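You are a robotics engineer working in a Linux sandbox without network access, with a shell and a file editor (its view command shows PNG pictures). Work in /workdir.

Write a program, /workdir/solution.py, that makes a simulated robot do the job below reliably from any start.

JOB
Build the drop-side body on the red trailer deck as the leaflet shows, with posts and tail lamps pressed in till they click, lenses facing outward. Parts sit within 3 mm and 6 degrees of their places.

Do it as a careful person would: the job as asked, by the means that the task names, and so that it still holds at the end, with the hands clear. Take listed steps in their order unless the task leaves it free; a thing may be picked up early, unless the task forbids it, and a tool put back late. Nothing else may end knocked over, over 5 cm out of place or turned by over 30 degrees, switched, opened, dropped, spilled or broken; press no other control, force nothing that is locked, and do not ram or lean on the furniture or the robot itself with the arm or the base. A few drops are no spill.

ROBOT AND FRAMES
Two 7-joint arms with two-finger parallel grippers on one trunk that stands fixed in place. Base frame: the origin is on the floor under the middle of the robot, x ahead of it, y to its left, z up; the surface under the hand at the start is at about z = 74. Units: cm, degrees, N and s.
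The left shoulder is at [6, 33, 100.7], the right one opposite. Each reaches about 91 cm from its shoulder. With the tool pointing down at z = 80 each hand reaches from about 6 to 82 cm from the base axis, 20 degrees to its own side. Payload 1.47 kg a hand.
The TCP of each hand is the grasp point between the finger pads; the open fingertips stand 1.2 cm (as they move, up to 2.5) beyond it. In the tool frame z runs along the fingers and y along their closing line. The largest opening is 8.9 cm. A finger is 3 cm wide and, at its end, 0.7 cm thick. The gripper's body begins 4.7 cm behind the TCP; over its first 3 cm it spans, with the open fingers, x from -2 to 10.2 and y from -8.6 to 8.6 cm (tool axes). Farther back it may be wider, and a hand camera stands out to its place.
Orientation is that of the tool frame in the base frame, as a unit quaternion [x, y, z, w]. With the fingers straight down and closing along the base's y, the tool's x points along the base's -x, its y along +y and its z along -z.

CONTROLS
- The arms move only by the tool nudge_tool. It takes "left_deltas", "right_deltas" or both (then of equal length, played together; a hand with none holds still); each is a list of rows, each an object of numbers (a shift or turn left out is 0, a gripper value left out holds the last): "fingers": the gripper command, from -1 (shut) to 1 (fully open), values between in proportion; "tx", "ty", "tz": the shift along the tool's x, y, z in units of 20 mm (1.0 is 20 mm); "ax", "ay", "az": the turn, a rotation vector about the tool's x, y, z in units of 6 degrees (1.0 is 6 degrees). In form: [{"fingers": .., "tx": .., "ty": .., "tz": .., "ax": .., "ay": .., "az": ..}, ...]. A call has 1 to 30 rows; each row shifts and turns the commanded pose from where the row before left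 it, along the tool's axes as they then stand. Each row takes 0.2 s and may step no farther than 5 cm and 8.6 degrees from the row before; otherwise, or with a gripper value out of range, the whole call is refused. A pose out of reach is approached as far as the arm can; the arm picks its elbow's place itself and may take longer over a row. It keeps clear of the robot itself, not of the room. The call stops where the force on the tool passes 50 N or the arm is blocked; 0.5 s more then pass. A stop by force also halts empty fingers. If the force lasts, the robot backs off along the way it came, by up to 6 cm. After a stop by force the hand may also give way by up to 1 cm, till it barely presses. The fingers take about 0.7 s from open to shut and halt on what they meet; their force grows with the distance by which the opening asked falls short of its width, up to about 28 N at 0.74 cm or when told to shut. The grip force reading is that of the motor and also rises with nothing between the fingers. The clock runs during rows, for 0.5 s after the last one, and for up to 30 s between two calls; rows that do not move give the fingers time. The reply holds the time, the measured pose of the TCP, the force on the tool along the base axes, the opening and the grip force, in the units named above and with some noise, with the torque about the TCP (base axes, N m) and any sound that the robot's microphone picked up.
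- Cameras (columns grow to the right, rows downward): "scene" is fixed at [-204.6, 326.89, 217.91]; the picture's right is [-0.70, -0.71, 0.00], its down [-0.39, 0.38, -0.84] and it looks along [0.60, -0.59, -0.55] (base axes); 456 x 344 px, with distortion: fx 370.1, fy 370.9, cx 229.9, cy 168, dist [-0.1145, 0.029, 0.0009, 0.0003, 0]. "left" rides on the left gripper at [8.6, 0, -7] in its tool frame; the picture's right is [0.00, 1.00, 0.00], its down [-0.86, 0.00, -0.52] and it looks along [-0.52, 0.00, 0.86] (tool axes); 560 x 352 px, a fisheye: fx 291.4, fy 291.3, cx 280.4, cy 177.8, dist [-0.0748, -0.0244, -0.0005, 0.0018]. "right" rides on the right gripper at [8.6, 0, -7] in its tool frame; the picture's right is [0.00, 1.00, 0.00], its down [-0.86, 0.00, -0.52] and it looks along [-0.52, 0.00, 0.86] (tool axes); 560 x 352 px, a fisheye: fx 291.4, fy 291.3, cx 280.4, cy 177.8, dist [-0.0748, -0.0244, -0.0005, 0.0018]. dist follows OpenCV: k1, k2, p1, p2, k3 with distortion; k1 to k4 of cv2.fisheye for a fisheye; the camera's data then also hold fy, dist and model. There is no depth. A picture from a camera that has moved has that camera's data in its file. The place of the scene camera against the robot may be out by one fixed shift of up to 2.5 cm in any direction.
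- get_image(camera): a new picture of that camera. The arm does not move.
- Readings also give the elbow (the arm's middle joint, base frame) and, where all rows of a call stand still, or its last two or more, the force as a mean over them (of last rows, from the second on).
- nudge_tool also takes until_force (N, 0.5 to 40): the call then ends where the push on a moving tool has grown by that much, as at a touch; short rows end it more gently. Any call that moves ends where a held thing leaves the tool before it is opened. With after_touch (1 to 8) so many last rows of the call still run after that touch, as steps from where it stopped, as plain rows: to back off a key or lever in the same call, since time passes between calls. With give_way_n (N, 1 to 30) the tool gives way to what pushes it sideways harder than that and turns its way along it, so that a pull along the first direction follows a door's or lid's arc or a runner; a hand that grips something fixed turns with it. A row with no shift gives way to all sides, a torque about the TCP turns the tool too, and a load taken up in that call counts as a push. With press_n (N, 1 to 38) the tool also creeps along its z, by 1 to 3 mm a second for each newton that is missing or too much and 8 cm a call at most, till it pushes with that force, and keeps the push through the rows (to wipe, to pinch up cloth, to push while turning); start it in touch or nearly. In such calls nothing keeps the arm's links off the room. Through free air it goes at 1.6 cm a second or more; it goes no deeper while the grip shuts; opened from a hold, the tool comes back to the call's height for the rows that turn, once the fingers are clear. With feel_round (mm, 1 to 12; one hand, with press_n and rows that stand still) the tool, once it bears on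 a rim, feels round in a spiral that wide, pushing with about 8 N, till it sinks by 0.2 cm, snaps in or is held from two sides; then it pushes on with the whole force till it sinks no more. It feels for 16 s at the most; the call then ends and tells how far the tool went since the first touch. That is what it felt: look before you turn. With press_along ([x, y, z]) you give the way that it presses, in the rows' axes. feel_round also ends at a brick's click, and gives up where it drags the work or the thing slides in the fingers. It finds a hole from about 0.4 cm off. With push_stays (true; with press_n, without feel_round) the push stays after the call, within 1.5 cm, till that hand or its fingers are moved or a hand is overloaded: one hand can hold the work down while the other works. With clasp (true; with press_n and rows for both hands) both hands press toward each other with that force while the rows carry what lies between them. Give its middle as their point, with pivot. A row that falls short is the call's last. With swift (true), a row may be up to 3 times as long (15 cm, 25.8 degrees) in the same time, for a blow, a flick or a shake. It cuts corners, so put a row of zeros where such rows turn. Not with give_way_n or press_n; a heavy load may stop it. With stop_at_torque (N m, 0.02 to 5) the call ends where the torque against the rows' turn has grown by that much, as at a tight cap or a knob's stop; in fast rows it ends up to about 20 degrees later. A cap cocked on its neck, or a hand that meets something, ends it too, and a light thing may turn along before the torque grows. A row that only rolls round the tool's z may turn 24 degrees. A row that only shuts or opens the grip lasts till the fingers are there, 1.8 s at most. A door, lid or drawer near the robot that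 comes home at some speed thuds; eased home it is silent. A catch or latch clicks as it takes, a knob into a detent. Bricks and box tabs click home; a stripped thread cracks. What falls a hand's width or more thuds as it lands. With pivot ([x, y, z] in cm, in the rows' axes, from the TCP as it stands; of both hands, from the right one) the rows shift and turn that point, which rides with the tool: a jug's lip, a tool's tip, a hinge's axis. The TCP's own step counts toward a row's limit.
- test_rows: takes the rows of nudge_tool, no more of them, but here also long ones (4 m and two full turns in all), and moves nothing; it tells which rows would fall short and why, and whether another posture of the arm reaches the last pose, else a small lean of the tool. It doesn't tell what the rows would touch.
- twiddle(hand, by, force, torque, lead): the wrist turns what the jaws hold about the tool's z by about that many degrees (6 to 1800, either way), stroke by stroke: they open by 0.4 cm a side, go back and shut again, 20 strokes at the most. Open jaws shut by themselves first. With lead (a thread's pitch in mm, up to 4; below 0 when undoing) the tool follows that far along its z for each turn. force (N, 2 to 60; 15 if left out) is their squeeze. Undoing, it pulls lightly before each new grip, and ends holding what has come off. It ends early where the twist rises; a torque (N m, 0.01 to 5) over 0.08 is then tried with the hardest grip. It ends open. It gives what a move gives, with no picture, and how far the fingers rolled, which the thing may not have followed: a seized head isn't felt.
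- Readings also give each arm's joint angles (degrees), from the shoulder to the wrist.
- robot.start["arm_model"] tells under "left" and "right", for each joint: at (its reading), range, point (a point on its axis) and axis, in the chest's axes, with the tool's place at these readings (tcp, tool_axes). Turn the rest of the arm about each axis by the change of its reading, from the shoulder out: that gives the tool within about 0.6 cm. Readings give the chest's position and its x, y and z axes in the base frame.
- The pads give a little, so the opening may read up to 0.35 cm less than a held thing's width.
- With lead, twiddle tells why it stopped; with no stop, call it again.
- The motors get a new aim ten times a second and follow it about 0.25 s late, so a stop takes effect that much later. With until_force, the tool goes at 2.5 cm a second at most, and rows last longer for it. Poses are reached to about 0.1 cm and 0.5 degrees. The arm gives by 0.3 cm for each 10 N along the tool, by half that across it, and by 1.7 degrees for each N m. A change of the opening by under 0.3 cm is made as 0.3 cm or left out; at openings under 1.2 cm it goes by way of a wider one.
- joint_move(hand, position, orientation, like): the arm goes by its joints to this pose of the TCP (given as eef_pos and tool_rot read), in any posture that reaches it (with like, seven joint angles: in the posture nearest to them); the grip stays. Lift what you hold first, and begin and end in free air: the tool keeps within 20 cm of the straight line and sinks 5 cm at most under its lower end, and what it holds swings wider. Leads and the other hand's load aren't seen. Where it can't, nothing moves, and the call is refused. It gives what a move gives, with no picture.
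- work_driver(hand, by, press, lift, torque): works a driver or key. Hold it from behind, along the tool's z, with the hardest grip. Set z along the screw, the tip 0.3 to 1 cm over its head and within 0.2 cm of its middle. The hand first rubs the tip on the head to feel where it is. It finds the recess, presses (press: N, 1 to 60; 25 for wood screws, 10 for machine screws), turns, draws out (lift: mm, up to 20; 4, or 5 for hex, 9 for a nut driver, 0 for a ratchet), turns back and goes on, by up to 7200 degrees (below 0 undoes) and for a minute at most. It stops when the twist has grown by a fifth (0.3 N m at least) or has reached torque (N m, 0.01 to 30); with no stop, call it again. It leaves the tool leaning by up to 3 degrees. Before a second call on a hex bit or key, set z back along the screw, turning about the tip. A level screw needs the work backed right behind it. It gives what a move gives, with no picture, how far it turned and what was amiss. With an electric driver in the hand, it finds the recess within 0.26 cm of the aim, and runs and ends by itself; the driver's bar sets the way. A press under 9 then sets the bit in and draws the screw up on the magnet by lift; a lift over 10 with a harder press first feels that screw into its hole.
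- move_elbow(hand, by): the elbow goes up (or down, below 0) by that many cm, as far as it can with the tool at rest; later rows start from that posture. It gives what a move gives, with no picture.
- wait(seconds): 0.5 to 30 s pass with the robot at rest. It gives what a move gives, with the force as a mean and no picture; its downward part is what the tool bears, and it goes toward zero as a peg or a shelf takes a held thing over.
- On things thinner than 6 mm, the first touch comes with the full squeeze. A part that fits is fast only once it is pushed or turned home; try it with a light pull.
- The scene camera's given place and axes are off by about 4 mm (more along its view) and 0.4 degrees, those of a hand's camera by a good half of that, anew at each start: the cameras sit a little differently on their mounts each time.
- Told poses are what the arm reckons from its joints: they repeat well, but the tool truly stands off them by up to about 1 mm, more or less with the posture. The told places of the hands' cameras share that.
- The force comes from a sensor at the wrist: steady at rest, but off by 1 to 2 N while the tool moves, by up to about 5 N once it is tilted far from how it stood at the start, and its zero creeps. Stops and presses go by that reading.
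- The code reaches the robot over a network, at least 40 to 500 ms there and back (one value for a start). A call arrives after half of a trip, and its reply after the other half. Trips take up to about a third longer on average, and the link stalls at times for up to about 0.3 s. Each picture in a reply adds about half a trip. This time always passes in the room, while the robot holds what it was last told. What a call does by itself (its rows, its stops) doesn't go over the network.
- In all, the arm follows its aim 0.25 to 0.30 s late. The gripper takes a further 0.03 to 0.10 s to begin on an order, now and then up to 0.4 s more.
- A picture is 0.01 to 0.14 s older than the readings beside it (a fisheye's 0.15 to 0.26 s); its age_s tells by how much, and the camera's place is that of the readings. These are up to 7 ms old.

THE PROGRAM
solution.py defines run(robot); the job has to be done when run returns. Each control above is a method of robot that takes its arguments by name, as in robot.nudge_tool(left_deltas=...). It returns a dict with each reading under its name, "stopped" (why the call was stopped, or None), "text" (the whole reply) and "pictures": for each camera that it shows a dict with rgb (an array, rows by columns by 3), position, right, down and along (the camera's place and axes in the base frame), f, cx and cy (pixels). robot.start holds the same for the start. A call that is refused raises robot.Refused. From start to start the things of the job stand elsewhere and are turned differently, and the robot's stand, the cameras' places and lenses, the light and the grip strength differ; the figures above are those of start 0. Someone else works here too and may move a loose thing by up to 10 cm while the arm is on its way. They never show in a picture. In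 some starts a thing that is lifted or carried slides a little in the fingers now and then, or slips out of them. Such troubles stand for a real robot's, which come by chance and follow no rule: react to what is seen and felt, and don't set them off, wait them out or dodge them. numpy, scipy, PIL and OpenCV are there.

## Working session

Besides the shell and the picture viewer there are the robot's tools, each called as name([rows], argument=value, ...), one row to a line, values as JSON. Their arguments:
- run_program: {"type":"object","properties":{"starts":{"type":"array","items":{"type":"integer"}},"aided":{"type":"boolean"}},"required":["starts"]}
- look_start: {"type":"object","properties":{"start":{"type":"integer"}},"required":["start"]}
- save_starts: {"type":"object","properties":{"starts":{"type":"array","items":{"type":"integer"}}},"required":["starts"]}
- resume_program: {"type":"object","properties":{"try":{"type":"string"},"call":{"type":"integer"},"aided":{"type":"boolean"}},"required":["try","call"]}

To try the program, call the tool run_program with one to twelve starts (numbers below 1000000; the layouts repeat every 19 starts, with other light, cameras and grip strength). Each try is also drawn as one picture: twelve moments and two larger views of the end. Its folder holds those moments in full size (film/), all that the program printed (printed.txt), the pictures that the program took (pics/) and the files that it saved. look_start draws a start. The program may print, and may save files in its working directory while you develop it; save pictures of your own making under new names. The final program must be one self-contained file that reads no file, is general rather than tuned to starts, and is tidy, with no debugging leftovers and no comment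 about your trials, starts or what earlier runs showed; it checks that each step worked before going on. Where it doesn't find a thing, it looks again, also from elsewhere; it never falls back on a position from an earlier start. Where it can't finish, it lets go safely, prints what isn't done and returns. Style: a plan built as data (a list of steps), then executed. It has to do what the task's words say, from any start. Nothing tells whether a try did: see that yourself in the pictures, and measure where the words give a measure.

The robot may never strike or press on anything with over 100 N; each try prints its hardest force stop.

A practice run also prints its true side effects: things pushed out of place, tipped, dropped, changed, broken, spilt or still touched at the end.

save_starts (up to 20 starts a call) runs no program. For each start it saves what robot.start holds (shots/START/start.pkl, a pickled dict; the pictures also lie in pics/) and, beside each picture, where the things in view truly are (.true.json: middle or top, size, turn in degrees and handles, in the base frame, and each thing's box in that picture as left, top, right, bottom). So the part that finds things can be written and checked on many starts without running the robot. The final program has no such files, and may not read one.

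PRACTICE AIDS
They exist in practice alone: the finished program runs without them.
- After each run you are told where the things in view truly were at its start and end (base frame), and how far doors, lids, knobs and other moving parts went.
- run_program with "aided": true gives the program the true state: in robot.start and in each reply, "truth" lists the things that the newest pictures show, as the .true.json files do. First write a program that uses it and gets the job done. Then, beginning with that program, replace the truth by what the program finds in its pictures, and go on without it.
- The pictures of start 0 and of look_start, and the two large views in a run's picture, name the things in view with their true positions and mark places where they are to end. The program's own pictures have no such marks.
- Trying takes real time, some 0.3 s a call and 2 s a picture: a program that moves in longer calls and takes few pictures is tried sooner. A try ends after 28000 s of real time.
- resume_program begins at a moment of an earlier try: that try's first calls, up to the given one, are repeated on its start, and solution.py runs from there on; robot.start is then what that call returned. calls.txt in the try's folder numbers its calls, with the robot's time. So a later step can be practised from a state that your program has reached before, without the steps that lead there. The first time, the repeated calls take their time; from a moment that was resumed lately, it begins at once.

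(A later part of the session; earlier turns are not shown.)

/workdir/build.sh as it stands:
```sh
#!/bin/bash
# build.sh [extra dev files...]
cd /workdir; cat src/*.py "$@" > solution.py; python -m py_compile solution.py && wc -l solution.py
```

```bash
cd /workdir; sed -n "168,262p" runs/049_start132/log.txt | cut -c1-180; echo; sed -n "480,535p" runs/049_start137/log.txt | cut -c1-180
```

```text
   #117 look r 030
  fit tail lamp [0.31 0.09 -0.01 -0.02 0.01 -0.16] 0.75 53
  fit tail lamp [0.31 0.09 -0.01 -0.02 0.01 -0.16] 0.75 53
   #118 t274 r slide u7 [41.99 -2.42 86.88] e [0.02 0.01 0.06] 0.2 F [ 0.  0. -1.] w4.99  
   #119 t276 r fing0.0 [42.00 -2.45 86.83] e [0.03 -0.02 0.01] 0.3 F [ 2. -0. -1.] w3.39  
   #120 t276 l fing5.0 [42.00 2.24 84.98] e [0.00 0.01 0.04] 0.1 F [-0. -0. -1.] w4.99  
   #121 t278 l slide [40.03 6.03 91.21] e [0.03 0.00 0.01] 0.1 F [-0. -0. -1.] w4.99  
   #122 t281 l swing [26.95 39.99 108.07] e [-0.05 -0.01 0.07] 0.3 F [ 0. -1. -0.] w4.99  
SEAT tail lamp right lean 15 at [75.05 -14.26 78.48] real 297
   #123 t282 r slide [41.89 -2.44 90.34] e [-0.08 -0.01 0.02] 0.1 F [ 0.  0. -1.] w3.39  
   #124 t287 r swing [75.08 -14.29 91.72] e [-0.01 -0.02 0.06] 0.3 F [ 0.  0. -0.] w3.39  
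   #125 t290 r slide u7 [75.08 -14.25 84.96] e [-0.01 0.02 0.01] 0.3 F [ 0.  0. -0.] w3.39  
   #126 look r 031
  fit deck [-0.01 -0.01 0.05 -0.02 0.03 0.12] 0.86 354
  fit load [-0.00 0.00 -0.03 0.00 0.12 -0.00] 0.00 0
   #127 t292 r slide [75.06 -14.28 84.43] e [-0.03 0.01 -0.04] 0.3 F [ 0.  0. -0.] w3.39  
   #128 t294 r slide u5 [75.05 -14.25 83.33] e [-0.04 0.04 1.78] 0.3 F [ 0. -0.  0.] w3.39 stopped in row 7 (right): UF 
   #129 t311 r slide p8 [75.20 -13.72 82.41] e [0.11 0.57 -0.92] 2.2 F [ 1. -0.  0.] w3.39 stopped in row 4 (right): it sank and bears again, or is held from two sides; cp is now t
  inserted True [0.11 0.57 0.26]
   #130 t317 r slide u26 [75.71 -13.84 81.41] e [0.51 -0.12 3.00] 1.2 F [-1. -1.  3.] w3.39 stopped in row 26 (right): UF 
   #131 t321 r slide u34 [75.80 -13.80 81.40] e [0.60 -0.08 3.99] 1.0 F [-1. -1.  3.] w3.39 stopped in row 19 (right): UF 
   #132 t323 r fing5.0 [75.79 -13.80 81.37] e [0.59 -0.08 -0.03] 1.2 F [ 0.  0. -0.] w4.99  
   #133 t325 r slide [72.41 -13.58 89.08] e [0.43 -0.14 -0.16] 1.3 F [ 0.  0. -0.] w4.99  
   #134 look r 032
  fit deck [0.02 0.01 0.07 -0.02 0.04 -0.07] 0.82 503
  fit tail lamp [-0.01 0.05 0.01 0.07 -0.05 0.74] 0.15 51
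  TROUBLE the tail lamp is not in its place
== resume at 134
  FIND AGAIN tail lamp
   #135 t326 r fing8.9 [72.42 -13.58 89.07] e [0.01 0.00 -0.01] 0.1 F [ 0.  0. -0.] w8.88  
   #136 t328 r swing [71.45 -15.26 97.54] e [-0.04 0.04 -0.03] 0.0 F [ 1.  0. -1.] w8.88  
   #137 look r 033
   #138 t331 r swing [69.82 -17.39 97.91] e [0.05 -0.05 0.06] 0.2 F [ 1.  0. -1.] w8.88  
   #139 look r 034
   #140 t336 r swing [68.99 -14.36 97.81] e [0.03 0.03 -0.04] 0.3 F [-0.  0. -0.] w8.88  
   #141 look r 035
  search 0.52 0.50 0.30 [ 74.8 -13.4  79.2]
   #142 t346 r swing [73.91 -13.62 92.24] e [0.01 0.05 0.03] 0.3 F [ 0.  0. -0.] w8.88  
   #143 look r 036
   #144 t349 r swing [71.87 -13.26 92.31] e [0.03 0.03 -0.03] 0.3 F [ 0.  0. -0.] w8.88  
   #145 look r 037
  search 0.59 0.57 0.31 [ 74.9 -13.5  79.2]
  FOUND [74.85 -13.51 79.23] up [-1.00 0.00 0.00] NoneType truth None
INSPECT
== resume at 145
TAKE tail lamp right lean 15 at [74.56 -13.44 79.33] real 369
   #146 t361 r fing5.0 [71.88 -13.26 92.33] e [0.04 0.03 -0.01] 0.3 F [ 0.  0. -0.] w4.99  
   #147 t364 r swing [72.14 -13.33 89.71] e [-0.03 0.01 0.04] 0.2 F [ 0.  0. -0.] w4.99  
   #148 t365 r slide u7 [72.13 -13.34 89.38] e [-0.04 0.00 0.01] 0.2 F [ 0.  0. -0.] w4.99  
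   #149 look r 038
  fit tail lamp [0.07 0.04 -0.00 0.00 0.00 0.43] 0.61 34
   #150 t369 r slide u7 [75.60 -13.67 81.51] e [-0.01 -0.05 -0.02] 0.3 F [ 0. -0. -0.] w4.99  
   #151 t370 r fing0.0 [75.62 -13.64 81.50] e [0.01 -0.02 -0.03] 0.3 F [ 0.  0. -0.] w3.39  
   #152 t372 r slide u9 [75.57 -13.66 84.52] e [-0.04 -0.04 -0.01] 0.2 F [ 0.  0. -0.] w3.39  
REST tail lamp right lean 15 at [46.26 4.85 74.74] real 380
   #153 t373 r slide [75.60 -13.60 89.75] e [-0.01 0.02 -0.11] 0.2 F [ 0.  0. -1.] w3.39  
   #154 t377 r swing [45.49 5.24 89.86] e [0.02 -0.06 -0.00] 0.4 F [ 1. -0. -0.] w3.39  
   #155 t382 r slide u7 [45.50 5.29 79.35] e [0.03 -0.01 -0.07] 0.3 F [ 0. -0.  0.] w3.39  
   #156 look r 039
  fit load [-0.02 -0.00 0.07 0.00 0.01 -0.00] 0.00 0
   #157 t384 r slide u2.5 [45.55 5.27 77.15] e [0.08 -0.04 0.66] 0.3 F [0. 0. 0.] w3.39 stopped in row 11 (right): UF 
   #158 t386 r fing5.0 [45.55 5.26 77.14] e [0.08 -0.05 -0.01] 0.3 F [0. 0. 0.] w4.99  
   #159 t388 r slide [44.59 4.58 84.94] e [-0.01 -0.07 -0.04] 0.3 F [ 0. -0. -0.] w4.99  
TAKE tail lamp left lean 0 at [46.26 4.85 74.74] real 392
   #160 t389 r slide [44.64 4.63 89.68] e [0.04 -0.02 0.01] 0.3 F [ 0. -0. -0.] w4.99  
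   #161 t391 r swing [26.97 -40.01 107.93] e [-0.03 -0.01 -0.07] 0.2 F [ 1. -0. -0.] w4.99  
   #162 t394 l swing [44.98 4.46 89.36] e [-0.03 0.05 0.03] 0.2 F [-0. -0. -1.] w4.99  
   #163 t397 l slide u7 [45.01 4.41 84.67] e [-0.00 -0.00 0.07] 0.3 F [-0. -1. -1.] w4.99  
   #164 look l 040
  fit tail lamp [-0.02 -0.07 -0.00 0.00 0.00 0.96] 0.76 44
   #165 t402 l slide u7 [47.01 4.38 76.63] e [0.01 0.02 0.03] 0.3 F [-0. -0. -0.] w4.99  
   #166 t403 l fing0.0 [47.00 4.39 76.63] e [-0.00 0.03 0.03] 0.3 F [ 0. -1. -1.] w3.39  
   #167 t404 l slide u9 [47.04 4.37 79.68] e [0.04 0.01 0.08] 0.3 F [-0. -1. -1.] w3.39  
OFFER tail lamp left lean 36 at [50.00 0.60 84.46] real 402
   #168 t406 l slide [46.96 4.43 89.54] e [-0.04 0.07 0.01] 0.2 F [ 0. -0. -1.] w3.39  
   #169 t408 l swing [50.10 2.40 90.06] e [0.10 -0.02 0.07] 0.3 F [-0. -1. -1.] w3.39  
   #170 t411 l slide u7 [50.00 2.41 85.44] e [0.00 -0.01 -0.06] 0.3 F [-0. -0. -1.] w3.39  
   #171 look l 041
  fit load [-0.00 0.00 0.03 -0.00 0.03 0.00] 0.00 0
TAKE tail lamp right lean 39 at [50.00 0.60 84.46] real 408
   #172 t413 r swing [48.05 -5.68 93.28] e [0.03 0.01 -0.01] 0.1 F [ 1. -0. -1.] w4.99  
   #173 look r 042
  fit tail lamp [-0.08 -0.05 -0.00 0.03 -0.01 -0.00] 0.77 21
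  fit tail lamp [-0.08 -0.05 -0.00 0.03 -0.01 -0.00] 0.77 21
   #174 t417 r slide u7 [49.92 -2.34 86.49] e [-0.07 0.04 -0.00] 0.2 F [ 0.  0. -1.] w4.99  
   #175 t419 r fing0.0 [49.96 -2.38 86.50] e [-0.03 0.00 0.01] 0.1 F [ 2.  0. -1.] w3.39  
   #176 t420 l fing5.0 [50.00 2.42 85.52] e [0.00 0.00 0.02] 0.3 F [-0. -0. -1.] w4.99  
   #177 t422 l slide [47.98 5.29 92.57] e [-0.02 -0.04 0.00] 0.2 F [-0. -0. -1.] w4.99  
   #178 t424 l swing [26.97 40.01 108.09] e [-0.03 0.01 0.09] 0.3 F [ 0. -0. -1.] w4.99  
SEAT tail lamp right lean 15 at [75.06 -14.27 78.60] real 419
   #179 t426 r slide [49.92 -2.42 90.02] e [-0.07 -0.04 0.04] 0.4 F [ 0.  0. -1.] w3.39  
   #180 t428 r swing [75.16 -14.31 91.61] e [0.03 -0.03 -0.06] 0.2 F [1. 0. 0.] w3.39  
   #181 t431 r slide u7 [75.13 -14.29 85.05] e [0.00 -0.01 -0.02] 0.3 F [0. 0. 0.] w3.39  
   #182 look r 043
  fit deck [0.01 -0.11 -0.03 0.04 -0.03 -0.00] 0.88 501

== resume at 318
TAKE headboard left lean 15 at [79.85 30.82 74.55] real 670
   #319 t775 l fing2.1 [65.84 43.52 85.69] e [-0.02 -0.03 0.03] 0.1 F [-1.  1.  0.] w2.08  
   #320 t776 l slide [65.88 43.54 90.19] e [0.02 -0.01 -0.03] 0.1 F [-1.  1. -1.] w2.08  
   #321 t781 l swing [75.19 25.74 90.54] e [-0.04 -0.01 -0.01] 0.3 F [-1.  1. -0.] w2.08  
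   #322 t782 l slide u7 [75.22 25.74 90.11] e [-0.01 -0.01 0.03] 0.3 F [-1.  1.  0.] w2.08  
   #323 look l 057
  fit panel comb [0.16 0.17 -0.01 -0.00 -0.01 0.29] 0.61 297
  fit headboard [-0.11 0.04 -0.00 0.79 0.02 0.12] 0.92 83
   #324 t787 l slide u7 [77.99 27.14 82.19] e [-0.05 -0.02 -0.05] 0.3 F [-1.  2.  0.] w2.08  
   #325 t788 l fing0.0 [78.00 27.13 82.23] e [-0.04 -0.03 -0.01] 0.3 F [-1.  2.  0.] w0.36  
   #326 t790 l slide u9 [78.02 27.16 85.30] e [-0.02 0.00 0.06] 0.2 F [-1.  1. -0.] w0.36  
SEAT headboard left lean 15 at [62.98 15.41 78.38] real 681
   #327 t793 l slide [76.07 26.85 95.31] e [0.01 -0.01 -0.05] 0.2 F [-1.  1. -0.] w0.36  
   #328 t796 l swing [58.59 15.50 95.35] e [0.08 0.02 0.04] 0.3 F [-0.  2. -0.] w0.36  
   #329 t798 l slide u7 [58.56 15.45 93.04] e [0.05 -0.03 -0.04] 0.3 F [-1.  2. -0.] w0.36  
   #330 look l 058
  fit deck [-0.04 0.01 0.04 -0.02 0.01 0.16] 0.73 715
  fit load [0.01 -0.00 -0.03 -0.01 -0.22 0.01] 0.00 0
   #331 t800 l slide [58.50 15.44 92.59] e [0.03 -0.04 0.00] 0.1 F [-1.  2. -0.] w0.36  
   #332 t805 l slide u5 [58.54 15.48 86.09] e [0.07 0.00 0.60] 0.1 F [-1.  1.  1.] w0.36 stopped in row 24 (left): UF 
  inserted True [0.07 0.00 0.00]
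   #333 t807 l fing2.1 [58.54 15.48 86.09] e [0.07 0.00 -0.00] 0.1 F [-1.  2.  0.] w2.08  
   #334 t809 l slide [55.15 15.45 93.91] e [0.01 -0.05 -0.00] 0.2 F [-1.  1.  0.] w2.08  
   #335 t810 l fing8.9 [55.17 15.45 93.91] e [0.03 -0.05 -0.00] 0.1 F [-1.  2.  0.] w8.89  
   #336 t813 l swing [62.74 6.50 93.57] e [0.05 -0.06 -0.00] 0.2 F [-1.  1. -0.] w8.89  
   #337 look l 059
  fit deck [0.02 -0.02 -0.01 0.01 0.00 0.03] 0.68 563
  fit headboard [0.00 -0.00 0.00 0.06 -0.25 0.32] 0.23 64
  TROUBLE the headboard is not in its place
== resume at 337
  FIND AGAIN headboard
   #338 t816 l swing [59.57 16.34 97.27] e [0.03 0.06 -0.01] 0.5 F [-1.  2.  0.] w8.89  
   #339 look l 060
   #340 t820 l swing [62.82 14.13 97.53] e [0.07 0.01 -0.01] 0.3 F [-1.  2. -0.] w8.89  
   #341 look l 061
   #342 t825 l swing [63.19 16.69 97.55] e [0.02 0.01 0.01] 0.3 F [-1.  2.  0.] w8.89  
   #343 look l 062
  FOUND [62.88 15.47 81.45] up [0.00 0.02 1.00] Thing truth None
INSPECT
   #344 t829 l swing [51.69 9.03 97.01] e [0.03 0.04 0.01] 0.2 F [-1.  2.  0.] w8.89  
   #345 look l 063
  fit deck [0.05 0.01 0.00 -0.01 0.00 -0.06] 0.79 755
  fit side panel [0.02 -0.01 0.01 0.01 -0.01 0.15] 0.93 72
  inspect side panel 0.93 72 [0.02 -0.01 0.01 0.01 -0.01 0.15]
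  fit side panel [0.00 -0.02 0.01 0.04 0.01 -0.05] 0.91 50
  inspect side panel 0.91 50 [0.00 -0.02 0.01 0.04 0.01 -0.05]
  fit side panel [0.00 0.06 0.00 1.01 -0.00 -0.02] 0.87 64
  inspect side panel 0.87 64 [0.00 0.10 0.00 1.01 -0.00 -0.02]
   #346 t833 l swing [27.03 40.00 107.98] e [0.03 0.00 -0.02] 0.5 F [-1.  2.  0.] w8.89  
   #347 t834 r fing8.9 [27.03 -39.97 107.98] e [0.03 0.03 -0.02] 0.3 F [ 1. -0. -1.] w8.89  
   #348 t837 r swing [67.02 -9.98 97.24] e [-0.01 -0.08 0.03] 0.2 F [ 1. -0. -0.] w8.89  
   #349 look r 064
  fit deck [-0.10 -0.08 0.04 0.02 0.04 0.05] 0.85 756
  fit side panel [0.03 0.03 0.01 -0.05 -0.01 -0.00] 0.96 72
  inspect side panel 0.96 72 [0.03 0.03 0.01 -0.05 -0.01 -0.00]
```

```bash
cd /workdir; for s in 132 133 134 135 136 137 138 139; do echo $s snaps $(grep -c "snap$" runs/049_start$s/log.txt) $(tail -1 runs/049_start$s/log.txt); done; cat dev/lib2.py | head -60; ls runs/049_start132 | head; ls runs/049_start132/pics | tail -4; grep -l -i "lamp" dev/y*.py | tail -5; ./build.sh dev/trace.py
```

```text
132 snaps 8 END real 1210 cpu 181 mem 334
133 snaps 8 END real 1277 cpu 179 mem 369
134 snaps 8 END real 880 cpu 70 mem 312
135 snaps 8 END real 879 cpu 77 mem 314
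136 snaps 8 END real 814 cpu 71 mem 312
137 snaps 8 END real 1082 cpu 93 mem 320
138 snaps 8 END real 1012 cpu 136 mem 315
139 snaps 8 END real 1063 cpu 115 mem 317
import glob,pickle,sys,time,json
sys.path.insert(0,'/workdir/dev')
import und
from und import load,save,grid
for _f in sorted(glob.glob('/workdir/src/*.py')): exec(compile(open(_f).read(),_f,'exec'))
np.set_printoptions(precision=2,suppress=True,linewidth=190)
def ldv(f):
    v=View.__new__(View); d=load(f); d={k:x for k,x in d.items() if k not in('fingers','clear','likeness')}; v.__dict__.update(d); v.image=v.image.astype(np.float32); return v
CAL=load('/workdir/dev/cal19b.pkl')
def views_of(s):
    d=glob.glob(f'/workdir/runs/01[12]_start{s}')[0]; vs=[ldv(f) for f in sorted(glob.glob(d+'/v_*.pkl'))]
    for v in vs: v.mount=CAL[s][1][v.hand]
    return vs
def tt(n,s):
    out=[]
    for c in('left','right','scene'):
        for t in json.load(open(f'/workdir/shots/{s}/pics/000_{c}.true.json'))['things']:
            if t['name']==n and not any(np.allclose(t['centre'],o['centre']) for o in out): out.append(t)
    return out
def show(v,box=None,s=2,g=.75,marks=None):
    im=(255*np.clip(v.image/255,0,1)**g).astype(np.uint8)
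    im=cv2.resize(im,None,fx=s,fy=s,interpolation=cv2.INTER_CUBIC)
    for pts,c in marks or []:
        px,ins=v.pixels(pts)
        for p in px[ins]:
            x,y=np.rint((p+.5)*s-.5).astype(int); im[y:y+1+(s>=2),x:x+1+(s>=2)]=c
    if box is not None:
        if len(box)==3:
            c=v.pixels(np.array(box[0],float))[0]; x=int(np.clip(c[0]-box[1]/2,0,560-box[1])); y=int(np.clip(c[1]-box[2]/2,0,352-box[2])); box=(x,y,x+box[1],y+box[2])
        im=im[int(box[1]*s):int(box[1]*s)+int((box[3]-box[1])*s),int(box[0]*s):int(box[0]*s)+int((box[2]-box[0])*s)]
    im=np.ascontiguousarray(im[::-1,::-1]); cv2.putText(im,str(getattr(v,'name','')),(5,16),0,0.55,(255,255,0),1); return im
def edge_marks(view,shape,T,others):
    e=expected_edges(view,shape,T,others)
    if not len(e.points): return []
    rays,trust=match_edges(view,e,T,2); err=edge_errors(view,e,T,rays)[0]; ok=(trust>.3)&(abs(err)<1.2); P=carry(T,e.points)
    return [(P[ok],(0,255,0)),(P[~ok],(255,0,255))]
def tile(ims,cols,out='/workdir/v/a.png'):
    h=max(i.shape[0] for i in ims); w=max(i.shape[1] for i in ims); M=np.zeros(((len(ims)+cols-1)//cols*h,cols*w,3),np.uint8)
    for k,i in enumerate(ims): M[k//cols*h:k//cols*h+i.shape[0],k%cols*w:k%cols*w+i.shape[1]]=i
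    save(out,M)
def rect(view,F,ur,vr,ppc,gamma=1.0):
    a=np.arange(ur[0],ur[1],1/ppc); b=np.arange(vr[0],vr[1],1/ppc)
    P=F[:3,3]+a[None,:,None]*F[:3,0]+b[:,None,None]*F[:3,1]
    m=view.pixels(P)[0].astype(np.float32)
    im=cv2.remap(view.image,m,None,cv2.INTER_CUBIC); im=(255*np.clip(im/255,0,1)**gamma).astype(np.uint8)
    return grid(im,ur,vr,ppc)
def edge_table(shape,sights,minn=8):
    """sights: (view, T, others)"""
    rows={}
    for v,T,o in sights:
        e=expected_edges(v,shape,T,o)
        if not len(e.points): continue
        r,tr=match_edges(v,e,T,3); err,sl,_=edge_errors(v,e,T,r); sl=sl@T[:3,:3]
        for p,w,r,s,t in zip(e.points,e.ways,err,sl,tr):
            if t<.3 or abs(r)>3: continue
            a=int(np.argmax(abs(w))); k=(a,)+tuple(np.round(np.delete(p,a),2)); rows.setdefault(k,[]).append(np.r_[np.delete(s,a),r])
    for k in sorted(rows):
        A=np.array(rows[k])
        if len(A)<minn: continue
        d=-np.linalg.solve(A[:,:2].T@A[:,:2]+np.eye(2)*50,A[:,:2].T@A[:,2]); print('xyz'[k[0]],np.array(k[1:]),len(A),'->',np.array(k[1:])+d)
calls.txt
film
film.png
log.txt
pics
printed.txt
s_0033.pkl
s_0041.pkl
s_0045.pkl
s_0060.pkl
644_right.json
644_right.png
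648_right.json
648_right.png
dev/y74.py
dev/y75.py
dev/y76.py
dev/y86.py
dev/y88.py
2913 solution.py
```

run_program(starts=[140,141,142,143,144,145,146,147,148,149])

```text
start 140: the program ran to its end; ended at 976 s after 482 calls; force stops 0; side effects: none; picture: runs/050_start140/film.png
truly, at the start (base frame, cm): trailer deck middle [46.0, -5.8, 76.3], turned -176.0 degrees; side panel middle [60.6, 28.2, 77.1], turned -92.0 degrees; side panel middle [63.9, 28.1, 77.1], turned -92.0 degrees; side panel middle [67.2, 28.0, 77.1], turned -92.0 degrees; side panel middle [70.5, 27.9, 77.1], turned -92.0 degrees; striped tailgate middle [73.8, 27.8, 77.1], turned -92.0 degrees; headboard middle [77.1, 27.7, 78.2], turned -92.0 degrees; roof bow middle [42.1, -40.4, 79.0], turned -91.0 degrees; roof bow middle [46.1, -40.5, 79.0], turned -91.0 degrees; roof bow middle [50.1, -40.6, 79.0], turned -91.0 degrees; ridge pole middle [73.2, -10.3, 77.4], turned -95.0 degrees; model toolbox middle [55.3, 44.5, 75.5], turned -143.0 degrees; model fire extinguisher middle [78.7, 15.2, 76.1], turned -33.0 degrees; body post middle [73.3, -38.3, 78.5], turned -68.0 degrees; body post middle [72.4, -49.0, 78.5], turned -68.0 degrees; tail lamp middle [53.2, 12.6, 74.6], turned -143.0 degrees
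truly, at the end (base frame, cm): trailer deck middle [46.0, -5.8, 76.3], turned -176.0 degrees; side panel middle [52.9, 2.6, 80.9], turned 4.0 degrees; side panel middle [53.9, -13.3, 80.9], turned 4.0 degrees; side panel middle [37.0, 1.7, 80.9], turned 4.0 degrees; side panel middle [38.0, -14.3, 80.9], turned 4.0 degrees; striped tailgate middle [29.5, -6.8, 80.9], turned 93.0 degrees; headboard middle [61.5, -4.8, 82.0], turned -86.0 degrees; roof bow middle [61.4, -4.8, 87.8], turned 94.0 degrees; roof bow middle [45.5, -5.8, 87.8], turned -87.0 degrees; roof bow middle [29.5, -6.8, 87.8], turned -86.0 degrees; ridge pole middle [45.6, -5.7, 91.2], turned 3.0 degrees; model toolbox middle [65.2, -2.0, 79.3], turned 4.0 degrees; model fire extinguisher middle [65.7, -9.1, 79.9], turned -89.0 degrees; body post middle [61.0, 3.2, 81.1], turned 94.0 degrees; body post middle [46.0, -13.8, 81.1], turned 4.0 degrees; body post middle [62.0, -12.8, 81.1], turned 94.0 degrees

start 141: the program ran to its end; ended at 1031 s after 458 calls; force stops 0; side effects: none; picture: runs/050_start141/film.png
truly, at the start (base frame, cm): trailer deck middle [47.0, -7.8, 76.3], turned 7.0 degrees; side panel middle [60.7, 28.8, 77.1], turned -85.0 degrees; side panel middle [64.0, 29.1, 77.1], turned -85.0 degrees; side panel middle [67.2, 29.4, 77.1], turned -85.0 degrees; side panel middle [70.5, 29.7, 77.1], turned -85.0 degrees; striped tailgate middle [73.8, 30.0, 77.1], turned -85.0 degrees; headboard middle [77.1, 30.3, 78.2], turned -85.0 degrees; roof bow middle [41.4, -36.9, 79.0], turned -114.0 degrees; roof bow middle [45.1, -38.5, 79.0], turned -114.0 degrees; roof bow middle [48.8, -40.1, 79.0], turned -114.0 degrees; ridge pole middle [73.7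, -9.2, 77.4], turned -94.0 degrees; model toolbox middle [35.0, 30.2, 75.5], turned -95.0 degrees; model fire extinguisher middle [73.6, 12.0, 76.1], turned 119.0 degrees; body post middle [66.7, -32.9, 78.5], turned -80.0 degrees; body post middle [71.4, -32.1, 78.5], turned -80.0 degrees; body post middle [67.5, -37.7, 78.5], turned -80.0 degrees
truly, at the end (base frame, cm): trailer deck middle [47.0, -7.8, 76.3], turned 7.0 degrees; side panel middle [40.4, -16.6, 80.9], turned 7.0 degrees; side panel middle [38.5, -0.7, 80.9], turned 7.0 degrees; side panel middle [54.5, 1.1, 80.9], turned 7.0 degrees; side panel middle [56.3, -14.7, 80.9], turned 7.0 degrees; striped tailgate middle [63.4, -5.8, 80.9], turned -83.0 degrees; headboard middle [31.6, -9.5, 82.0], turned 97.0 degrees; roof bow middle [31.5, -9.5, 87.8], turned 97.0 degrees; roof bow middle [47.4, -7.6, 87.8], turned -83.0 degrees; roof bow middle [63.3, -5.9, 87.8], turned -83.0 degrees; ridge pole middle [47.4, -7.6, 91.2], turned 7.0 degrees; model toolbox middle [27.9, -12.5, 79.3], turned -173.0 degrees; model fire extinguisher middle [27.1, -5.5, 79.9], turned -175.0 degrees; body post middle [30.6, -1.6, 81.1], turned -83.0 degrees; body post middle [64.3, -13.8, 81.1], turned -83.0 degrees; body post middle [48.4, -15.6, 81.1], turned -83.0 degrees

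start 142: the program ran to its end; ended at 1079 s after 506 calls; force stops 0; side effects: none; picture: runs/050_start142/film.png
truly, at the start (base frame, cm): trailer deck middle [42.4, -16.0, 76.3], turned -132.0 degrees; side panel middle [63.6, 19.1, 77.1], turned -92.0 degrees; side panel middle [66.9, 19.0, 77.1], turned -92.0 degrees; side panel middle [70.2, 18.9, 77.1], turned -92.0 degrees; side panel middle [73.5, 18.8, 77.1], turned -92.0 degrees; striped tailgate middle [76.8, 18.7, 77.1], turned -92.0 degrees; headboard middle [80.1, 18.6, 78.2], turned -92.0 degrees; roof bow middle [48.1, -50.0, 79.0], turned -121.0 degrees; roof bow middle [51.6, -52.1, 79.0], turned -121.0 degrees; roof bow middle [55.0, -54.2, 79.0], turned -121.0 degrees; ridge pole middle [73.8, -24.4, 77.4], turned -99.0 degrees; model toolbox middle [78.2, 0.7, 75.5], turned -59.0 degrees; model fire extinguisher middle [60.7, 32.8, 76.1], turned -48.0 degrees; body post middle [72.1, -48.8, 78.5], turned -122.0 degrees; body post middle [76.1, -51.3, 78.5], turned -122.0 degrees; body post middle [69.5, -52.9, 78.5], turned -122.0 degrees
truly, at the end (base frame, cm): trailer deck middle [42.2, -15.9, 76.3], turned -131.0 degrees; side panel middle [41.1, -4.9, 80.9], turned 49.0 degrees; side panel middle [30.6, -17.1, 80.9], turned 49.0 degrees; side panel middle [53.2, -15.4, 80.9], turned 49.0 degrees; side panel middle [42.7, -27.5, 80.9], turned -131.0 degrees; striped tailgate middle [31.5, -28.3, 80.9], turned -41.0 degrees; headboard middle [52.4, -4.2, 82.0], turned -41.0 degrees; roof bow middle [52.3, -4.1, 87.8], turned 139.0 degrees; roof bow middle [41.8, -16.2, 87.8], turned -41.0 degrees; roof bow middle [31.4, -28.4, 87.8], turned -41.0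 degrees; ridge pole middle [41.8, -16.2, 91.2], turned -131.0 degrees; model toolbox middle [53.1, 0.6, 79.3], turned 49.0 degrees; model fire extinguisher middle [58.5, -4.1, 79.9], turned -93.0 degrees; body post middle [47.9, -21.5, 81.1], turned 139.0 degrees; body post middle [25.4, -23.1, 81.1], turned 49.0 degrees; body post middle [58.4, -9.4, 81.1], turned -131.0 degrees
Trying again: the headboard slipped out of the fingers

start 143: the program ran to its end; ended at 1249 s after 533 calls; force stops 0; side effects: none; picture: runs/050_start143/film.png
truly, at the start (base frame, cm): trailer deck middle [59.9, -14.8, 76.3], turned -88.0 degrees; side panel middle [62.4, 18.8, 77.1], turned -65.0 degrees; side panel middle [65.4, 20.2, 77.1], turned -65.0 degrees; side panel middle [68.4, 21.6, 77.1], turned -65.0 degrees; side panel middle [71.4, 23.0, 77.1], turned -65.0 degrees; striped tailgate middle [74.4, 24.4, 77.1], turned -65.0 degrees; headboard middle [77.4, 25.8, 78.2], turned -65.0 degrees; roof bow middle [48.7, -48.7, 79.0], turned -120.0 degrees; roof bow middle [52.2, -50.8, 79.0], turned -120.0 degrees; roof bow middle [55.6, -52.8, 79.0], turned -120.0 degrees; ridge pole middle [75.8, -19.5, 77.4], turned -87.0 degrees; model toolbox middle [44.7, 12.9, 75.5], turned 58.0 degrees; model fire extinguisher middle [74.4, 2.0, 76.1], turned -42.0 degrees; body post middle [69.2, -46.6, 78.5], turned -85.0 degrees; body post middle [74.0, -46.2, 78.5], turned -85.0 degrees; body post middle [69.6, -51.4, 78.5], turned -85.0 degrees
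truly, at the end (base frame, cm): trailer deck middle [59.9, -14.8, 76.3], turned -88.0 degrees; side panel middle [51.7, -7.5, 80.9], turned 92.0 degrees; side panel middle [52.1, -23.6, 80.9], turned -88.0 degrees; side panel middle [67.7, -7.0, 80.9], turned -88.0 degrees; side panel middle [68.1, -23.2, 80.9], turned 91.0 degrees; striped tailgate middle [60.4, -31.3, 80.9], turned 2.0 degrees; headboard middle [59.5, 0.7, 82.0], turned 2.0 degrees; roof bow middle [59.5, 0.6, 87.8], turned 2.0 degrees; roof bow middle [60.0, -15.3, 87.8], turned -178.0 degrees; roof bow middle [60.4, -31.3, 87.8], turned -178.0 degrees; ridge pole middle [60.0, -15.4, 91.2], turned -88.0 degrees; model toolbox middle [56.8, 4.6, 79.3], turned 92.0 degrees; model fire extinguisher middle [63.8, 4.9, 79.9], turned 79.0 degrees; body post middle [51.5, 0.5, 81.1], turned -88.0 degrees; body post middle [52.3, -31.5, 81.1], turned -88.0 degrees; body post middle [51.9, -15.5, 81.1], turned -89.0 degrees
Trying again: the tail lamp slipped out of the fingers
Trying again: the side panel does not sit right

start 144: the program ran to its end; ended at 276 s after 110 calls; force stops 0; side effects: none; picture: runs/050_start144/film.png
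truly, at the start (base frame, cm): trailer deck middle [58.7, -1.0, 76.3], turned -80.0 degrees; side panel middle [70.1, 37.6, 77.1], turned -110.0 degrees; side panel middle [73.2, 36.4, 77.1], turned -110.0 degrees; side panel middle [76.3, 35.3, 77.1], turned -110.0 degrees; side panel middle [79.4, 34.1, 77.1], turned -110.0 degrees; striped tailgate middle [82.5, 33.0, 77.1], turned -110.0 degrees; headboard middle [85.6, 31.9, 78.2], turned -110.0 degrees; roof bow middle [45.9, -35.2, 79.0], turned -97.0 degrees; roof bow middle [49.9, -35.7, 79.0], turned -97.0 degrees; roof bow middle [53.8, -36.1, 79.0], turned -97.0 degrees; ridge pole middle [75.3, -4.8, 77.4], turned -88.0 degrees; model toolbox middle [55.1, 48.7, 75.5], turned 128.0 degrees; model fire extinguisher middle [33.7, 22.6, 76.1], turned -175.0 degrees; body post middle [68.3, -35.3, 78.5], turned -83.0 degrees; body post middle [73.1, -34.7, 78.5], turned -83.0 degrees; body post middle [68.9, -40.0, 78.5], turned -83.0 degrees
truly, at the end (base frame, cm): trailer deck middle [58.7, -1.0, 76.3], turned -80.0 degrees; side panel middle [58.3, 43.6, 77.1], turned -111.0 degrees; side panel middle [61.4, 42.4, 77.1], turned -111.0 degrees; side panel middle [64.5, 41.2, 77.1], turned -111.0 degrees; side panel middle [67.6, 40.1, 77.1], turned -111.0 degrees; striped tailgate middle [70.7, 38.9, 77.1], turned -111.0 degrees; headboard middle [73.8, 37.7, 78.2], turned -111.0 degrees; roof bow middle [45.9, -35.2, 79.0], turned -97.0 degrees; roof bow middle [49.9, -35.7, 79.0], turned -97.0 degrees; roof bow middle [53.8, -36.1, 79.0], turned -97.0 degrees; model toolbox middle [55.1, 48.7, 75.5], turned 128.0 degrees; model fire extinguisher middle [33.7, 22.6, 76.1], turned -175.0 degrees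; tail lamp middle [46.5, 35.6, 74.6], turned -79.0 degrees; tail lamp middle [56.8, -22.0, 79.0], turned -80.0 degrees; pin board middle [49.9, -35.7, 74.9], turned -97.0 degrees; tail lamp block middle [54.2, 28.0, 74.8], turned -90.0 degrees
Trying again: the fingers missed the tail lamp
Trying again: the tail lamp was not where it had been
Trying again: the panel comb had to be pulled from under a part
Stopped: no hand can bring a tail lamp to its place.
Not done: 1 x tail lamp.
Not done: 1 x fire extinguisher.
Not done: 1 x toolbox.
Not done: 6 x post.
Not done: 4 x side panel.
Not done: 1 x tailgate.
Not done: 1 x headboard.
Not done: 3 x roof bow.
Not done: 1 x ridge pole.

start 145: the program ran to its end; ended at 1104 s after 526 calls; force stops 0; side effects: none; picture: runs/050_start145/film.png
truly, at the start (base frame, cm): trailer deck middle [44.7, -7.3, 76.3], turned 32.0 degrees; side panel middle [63.9, 29.8, 77.1], turned -97.0 degrees; side panel middle [67.2, 29.4, 77.1], turned -97.0 degrees; side panel middle [70.4, 29.0, 77.1], turned -97.0 degrees; side panel middle [73.7, 28.6, 77.1], turned -97.0 degrees; striped tailgate middle [77.0, 28.2, 77.1], turned -97.0 degrees; headboard middle [80.3, 27.8, 78.2], turned -97.0 degrees; roof bow middle [49.8, -41.0, 79.0], turned -108.0 degrees; roof bow middle [53.6, -42.2, 79.0], turned -108.0 degrees; roof bow middle [57.4, -43.4, 79.0], turned -108.0 degrees; ridge pole middle [74.8, -6.9, 77.4], turned -97.0 degrees; model toolbox middle [54.1, 44.5, 75.5], turned -169.0 degrees; model fire extinguisher middle [88.3, 27.4, 76.1], turned -99.0 degrees; body post middle [68.6, -30.9, 78.5], turned -92.0 degrees; body post middle [73.4, -31.0, 78.5], turned -92.0 degrees; body post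 middle [73.3, -35.8, 78.5], turned -92.0 degrees
truly, at the end (base frame, cm): trailer deck middle [44.7, -7.3, 76.3], turned 32.0 degrees; side panel middle [42.5, -18.1, 80.9], turned 32.0 degrees; side panel middle [34.1, -4.4, 80.9], turned 32.0 degrees; side panel middle [56.1, -9.7, 80.9], turned 32.0 degrees; side panel middle [47.7, 3.9, 80.9], turned 31.0 degrees; striped tailgate middle [58.7, 1.3, 80.9], turned 122.0 degrees; headboard middle [31.5, -15.5, 82.0], turned 122.0 degrees; roof bow middle [45.1, -7.0, 87.8], turned -58.0 degrees; roof bow middle [58.8, 1.4, 87.8], turned 122.0 degrees; roof bow middle [31.5, -15.4, 87.8], turned -58.0 degrees; ridge pole middle [45.1, -7.0, 91.2], turned -148.0 degrees; model toolbox middle [29.4, -19.7, 79.3], turned -149.0 degrees; model fire extinguisher middle [25.7, -13.6, 79.9], turned 81.0 degrees; body post middle [62.9, -5.5, 81.1], turned -148.0 degrees; body post middle [35.7, -22.2, 81.1], turned -59.0 degrees; body post middle [40.9, -0.2, 81.1], turned -148.0 degrees
Trying again: the fire extinguisher was not where it had been

start 146: the program ran to its end; ended at 1348 s after 503 calls; force stops 0; side effects: none; picture: runs/050_start146/film.png
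truly, at the start (base frame, cm): trailer deck middle [56.9, -1.0, 76.3], turned -79.0 degrees; side panel middle [61.2, 32.8, 77.1], turned -90.0 degrees; side panel middle [64.5, 32.8, 77.1], turned -90.0 degrees; side panel middle [67.8, 32.8, 77.1], turned -90.0 degrees; side panel middle [71.1, 32.8, 77.1], turned -90.0 degrees; striped tailgate middle [74.4, 32.8, 77.1], turned -90.0 degrees; headboard middle [77.7, 32.8, 78.2], turned -90.0 degrees; roof bow middle [48.7, -39.5, 79.0], turned -59.0 degrees; roof bow middle [52.2, -37.4, 79.0], turned -59.0 degrees; roof bow middle [55.6, -35.4, 79.0], turned -59.0 degrees; ridge pole middle [75.9, 4.2, 77.4], turned -92.0 degrees; model toolbox middle [54.0, 42.9, 75.5], turned 97.0 degrees; body post middle [68.9, -30.0, 78.5], turned -106.0 degrees; body post middle [73.6, -31.4, 78.5], turned -106.0 degrees; body post middle [67.6, -34.6, 78.5], turned -106.0 degrees; body post middle [72.2, -36.0, 78.5], turned -106.0 degrees
truly, at the end (base frame, cm): trailer deck middle [56.8, -1.0, 76.3], turned -79.0 degrees; side panel middle [47.6, 4.8, 80.9], turned -79.0 degrees; side panel middle [63.3, 7.9, 80.9], turned 101.0 degrees; side panel middle [70.0, 29.9, 77.2], turned -88.0 degrees; side panel middle [72.0, 32.6, 77.1], turned -89.0 degrees; striped tailgate middle [75.0, 32.7, 77.1], turned -89.0 degrees; headboard middle [78.4, 32.7, 78.2], turned -89.0 degrees; roof bow middle [48.7, -39.5, 79.0], turned -59.0 degrees; roof bow middle [52.2, -37.4, 79.0], turned -59.0 degrees; roof bow middle [55.6, -35.4, 79.0], turned -59.0 degrees; ridge pole middle [75.9, 4.2, 77.4], turned -92.0 degrees; model toolbox middle [50.5, 17.6, 79.3], turned 101.0 degrees; model fire extinguisher middle [57.4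, 19.0, 79.9], turned 116.0 degrees; body post middle [64.8, 0.1, 81.1], turned -79.0 degrees; body post middle [61.6, 15.8, 81.1], turned -169.0 degrees; body post middle [49.1, -3.1, 81.1], turned -79.0 degrees
Trying again: the fingers missed the tail lamp
Trying again: the tail lamp was not where it had been
Trying again: the side panel slipped out of the fingers
Trying again: the side panel slipped out of the fingers
Trying again: the side panel had to be pulled into the open
Trying again: the side panel had to be pulled into the open
Trying again: the side panel had to be pulled into the open
Trying again: the side panel had to be pulled into the open
Trying again: the fingers missed the side panel
Trying again: the fingers missed the side panel
Trying again: the fingers missed the side panel
Trying again: the side panel was not in its place
Trying again: the side panel was not where it had been
Trying again: the side panel had to be pulled into the open
Stopped: the side panel had to be pulled into the open.
Not done: 2 x side panel.
Not done: 1 x tailgate.
Not done: 1 x headboard.
Not done: 3 x roof bow.
Not done: 1 x ridge pole.

start 147: the program ran to its end; ended at 1016 s after 475 calls; force stops 0; side effects: none; picture: runs/050_start147/film.png
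truly, at the start (base frame, cm): trailer deck middle [62.0, 0.7, 76.3], turned -90.0 degrees; side panel middle [63.8, 33.9, 77.1], turned -99.0 degrees; side panel middle [67.1, 33.4, 77.1], turned -99.0 degrees; side panel middle [70.4, 32.9, 77.1], turned -99.0 degrees; side panel middle [73.6, 32.4, 77.1], turned -99.0 degrees; striped tailgate middle [76.9, 31.9, 77.1], turned -99.0 degrees; headboard middle [80.1, 31.4, 78.2], turned -99.0 degrees; roof bow middle [49.7, -32.4, 79.0], turned -91.0 degrees; roof bow middle [53.7, -32.5, 79.0], turned -91.0 degrees; roof bow middle [57.7, -32.6, 79.0], turned -91.0 degrees; ridge pole middle [77.9, -4.4, 77.4], turned -86.0 degrees; model toolbox middle [40.0, 21.7, 75.5], turned 58.0 degrees; model fire extinguisher middle [70.9, 45.6, 76.1], turned 64.0 degrees; body post middle [71.7, -27.0, 78.5], turned -115.0 degrees; body post middle [76.1, -29.0, 78.5], turned -115.0 degrees; body post middle [69.7, -31.3, 78.5], turned -115.0 degrees
truly, at the end (base frame, cm): trailer deck middle [62.0, 0.7, 76.3], turned -90.0 degrees; side panel middle [54.0, 8.3, 80.9], turned -90.0 degrees; side panel middle [53.9, -7.8, 80.9], turned 90.0 degrees; side panel middle [70.0, 8.2, 80.9], turned -90.0 degrees; side panel middle [70.0, -7.9, 80.9], turned 90.0 degrees; striped tailgate middle [62.0, -15.8, 80.9], turned 180.0 degrees; headboard middle [62.1, 16.2, 82.0], turned 0.0 degrees; roof bow middle [62.0, 0.3, 87.8], turned 0.0 degrees; roof bow middle [61.9, -15.7, 87.8], turned 180.0 degrees; roof bow middle [62.0, 16.2, 87.8], turned 0.0 degrees; ridge pole middle [62.0, 0.3, 91.2], turned -90.0 degrees; model toolbox middle [59.5, 20.2, 79.3], turned 90.0 degrees; model fire extinguisher middle [66.5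, 20.1, 79.9], turned -86.0 degrees; body post middle [69.9, -15.8, 81.1], turned 90.0 degrees; body post middle [70.0, 16.2, 81.1], turned -90.0 degrees; body post middle [53.9, -15.8, 81.1], turned -90.0 degrees

start 148: the program ran to its end; ended at 1053 s after 491 calls; force stops 0; side effects: none; picture: runs/050_start148/film.png
truly, at the start (base frame, cm): trailer deck middle [48.5, -2.6, 76.3], turned 26.0 degrees; side panel middle [62.4, 29.7, 77.1], turned -107.0 degrees; side panel middle [65.6, 28.8, 77.1], turned -107.0 degrees; side panel middle [68.7, 27.9, 77.1], turned -107.0 degrees; side panel middle [71.9, 26.9, 77.1], turned -107.0 degrees; striped tailgate middle [75.0, 26.0, 77.1], turned -107.0 degrees; headboard middle [78.2, 25.0, 78.2], turned -107.0 degrees; roof bow middle [50.5, -38.7, 79.0], turned -57.0 degrees; roof bow middle [53.9, -36.6, 79.0], turned -57.0 degrees; roof bow middle [57.2, -34.4, 79.0], turned -57.0 degrees; ridge pole middle [75.8, -12.9, 77.4], turned -90.0 degrees; model toolbox middle [44.1, 26.8, 75.5], turned -85.0 degrees; model fire extinguisher middle [49.0, 22.9, 76.1], turned 91.0 degrees; body post middle [73.1, -37.8, 78.5], turned -92.0 degrees; body post middle [77.9, -37.9, 78.5], turned -92.0 degrees; body post middle [72.9, -42.6, 78.5], turned -92.0 degrees
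truly, at the end (base frame, cm): trailer deck middle [48.5, -2.6, 76.3], turned 26.0 degrees; side panel middle [45.3, -13.1, 80.9], turned -154.0 degrees; side panel middle [38.3, 1.4, 80.9], turned -154.0 degrees; side panel middle [59.7, -6.1, 80.9], turned 26.0 degrees; side panel middle [52.8, 8.3, 80.9], turned -154.0 degrees; striped tailgate middle [63.4, 4.5, 80.9], turned 115.0 degrees; headboard middle [34.5, -9.2, 82.0], turned -64.0 degrees; roof bow middle [34.5, -9.2, 87.8], turned 116.0 degrees; roof bow middle [49.0, -2.3, 87.8], turned 116.0 degrees; roof bow middle [63.4, 4.6, 87.8], turned -64.0 degrees; ridge pole middle [49.0, -2.3, 91.2], turned 26.0 degrees; model toolbox middle [32.0, -13.2, 79.3], turned 26.0 degrees; model fire extinguisher middle [28.9, -6.9, 79.9], turned 176.0 degrees; body post middle [52.4, -9.6, 81.1], turned -64.0 degrees; body post middle [60.0, 11.8, 81.1], turned -64.0 degrees; body post middle [31.1, -2.0, 81.1], turned 26.0 degrees

start 149: the program ran to its end; ended at 1008 s after 481 calls; force stops 0; side effects: none; picture: runs/050_start149/film.png
truly, at the start (base frame, cm): trailer deck middle [47.7, -7.0, 76.3], turned 43.0 degrees; side panel middle [61.3, 28.0, 77.1], turned -93.0 degrees; side panel middle [64.6, 27.9, 77.1], turned -93.0 degrees; side panel middle [67.9, 27.7, 77.1], turned -93.0 degrees; side panel middle [71.2, 27.5, 77.1], turned -93.0 degrees; striped tailgate middle [74.5, 27.3, 77.1], turned -93.0 degrees; headboard middle [77.7, 27.2, 78.2], turned -93.0 degrees; roof bow middle [46.1, -41.0, 79.0], turned -106.0 degrees; roof bow middle [50.0, -42.0, 79.0], turned -106.0 degrees; roof bow middle [53.8, -43.1, 79.0], turned -106.0 degrees; ridge pole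 middle [75.9, -11.7, 77.4], turned -93.0 degrees; model toolbox middle [52.2, 43.8, 75.5], turned 90.0 degrees; model fire extinguisher middle [74.1, 41.4, 76.1], turned -172.0 degrees; body post middle [66.7, -37.4, 78.5], turned -88.0 degrees; body post middle [71.5, -37.2, 78.5], turned -88.0 degrees; body post middle [66.9, -42.2, 78.5], turned -88.0 degrees
truly, at the end (base frame, cm): trailer deck middle [47.7, -7.0, 76.3], turned 42.0 degrees; side panel middle [47.5, -17.9, 80.9], turned -137.0 degrees; side panel middle [36.7, -6.2, 80.9], turned -138.0 degrees; side panel middle [59.3, -7.1, 80.9], turned -137.0 degrees; side panel middle [48.5, 4.7, 80.9], turned -138.0 degrees; headboard middle [36.3, -17.4, 82.0], turned 132.0 degrees; roof bow middle [36.3, -17.4, 87.8], turned -48.0 degrees; roof bow middle [48.1, -6.6, 87.8], turned 133.0 degrees; roof bow middle [59.9, 4.1, 87.8], turned 132.0 degrees; ridge pole middle [48.0, -6.7, 91.2], turned -137.0 degrees; model toolbox middle [35.0, -21.9, 79.3], turned -137.0 degrees; model fire extinguisher middle [30.3, -16.8, 79.9], turned -159.0 degrees; body post middle [41.7, -23.3, 81.1], turned -48.0 degrees; body post middle [53.5, -12.5, 81.1], turned -47.0 degrees; body post middle [42.7, -0.7, 81.1], turned -48.0 degrees; body post middle [30.9, -11.5, 81.1], turned -47.0 degrees
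Trying again: the post block was not where it had been
```

```bash
cd /workdir; sed -n '/TROUBLE the fingers missed/,$p' runs/050_start144/log.txt | cut -c1-170 | grep -v "^   #.*\(swing\|fing\)"; sed -n '/^TAKE/{p}' runs/050_start144/log.txt; ls runs/050_start144/s_*
```

```text
  TROUBLE the fingers missed the tail lamp
== resume at 68
TAKE tail lamp left lean 0 at [53.74 39.78 74.50] real 205
   #69 t163 l slide [51.88 38.85 89.40] e [-0.06 -0.08 0.07] 0.3 F [ 0.  0. -0.] w4.99  
   #71 t170 l slide u7 [51.99 38.92 84.61] e [0.05 -0.01 0.01] 0.2 F [ 0.  0. -0.] w4.99  
   #72 look l 020
  fit tail lamp [0.00 0.00 0.00 0.00 -0.00 -0.00] 0.00 62
  TROUBLE the tail lamp was not where it had been
== resume at 72
  FIND AGAIN tail lamp
   #74 t172 l slide [51.92 38.90 88.23] e [-0.02 -0.03 -0.07] 0.2 F [ 0.  0. -0.] w8.88  
   #76 look l 021
   #78 look l 022
   #80 look l 023
  search 0.65 0.43 0.38 [71.5 33.7 75.7]
   #82 t193 l slide u7 [73.87 33.88 88.34] e [0.05 -0.00 0.00] 0.2 F [ 0.  0. -0.] w8.88  
   #83 look l 024
   #85 t197 l slide u7 [71.60 34.92 88.49] e [0.03 -0.04 -0.00] 0.2 F [ 0.  0. -0.] w8.88  
   #86 look l 025
  search 0.35 0.30 0.28 [80.2 29.5 74.6]
  FOUND [80.18 29.46 74.60] up [-1.00 0.00 0.00] NoneType truth None
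INSPECT
== resume at 86
DRAG panel comb left lean 0 at [65.95 40.76 74.00] real 247
   #88 t207 l slide [71.55 34.93 89.85] e [-0.02 -0.03 0.01] 0.2 F [ 0.  0. -0.] w2.37  
   #90 t214 l slide u7 [66.23 32.14 85.92] e [0.02 -0.01 0.02] 0.3 F [ 0.  0. -0.] w2.37  
   #91 look l 026
  fit panel comb [0.01 0.05 -0.07 0.01 0.01 -0.09] 0.70 451
   #92 t218 l slide u7 [68.27 32.24 77.93] e [0.05 0.02 0.10] 0.2 F [-0.  0.  1.] w2.37  
   #95 t228 l slide u12 [56.36 38.28 77.90] e [0.14 0.06 0.07] 0.4 F [ 3. -0.  1.] w1.52  
   #97 t231 l slide [54.27 38.33 85.85] e [0.05 0.11 0.02] 0.4 F [-0.  0. -0.] w2.37  
  TROUBLE the panel comb had to be pulled from under a part
== resume at 97
  FIND AGAIN tail lamp
   #99 t233 l slide [54.27 38.34 88.33] e [0.05 0.12 0.03] 0.2 F [ 0.  0. -0.] w8.88  
   #101 look l 027
   #103 look l 028
   #105 look l 029
  search 0.44 0.37 0.34 [68.9 43.8 76. ]
   #107 look l 030
   #109 look l 031
  search 0.43 0.27 0.26 [58.9 43.2 74.6]
  FOUND [58.89 43.18 74.61] up [-0.88 -0.02 0.47] NoneType truth None
INSPECT
== resume at 109
END real 331 cpu 65 mem 342
TAKE tail lamp right lean 0 at [38.79 18.52 74.50] real 135
TAKE tail lamp left lean 56 at [42.00 -0.07 84.23] real 157
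TAKE tail lamp left lean 0 at [53.75 39.72 74.50] real 195
TAKE tail lamp left lean 0 at [53.74 39.78 74.50] real 205
runs/050_start144/s_0031.pkl
runs/050_start144/s_0061.pkl
runs/050_start144/s_0068.pkl
runs/050_start144/s_0072.pkl
runs/050_start144/s_0086.pkl
runs/050_start144/s_0097.pkl
runs/050_start144/s_0109.pkl
```

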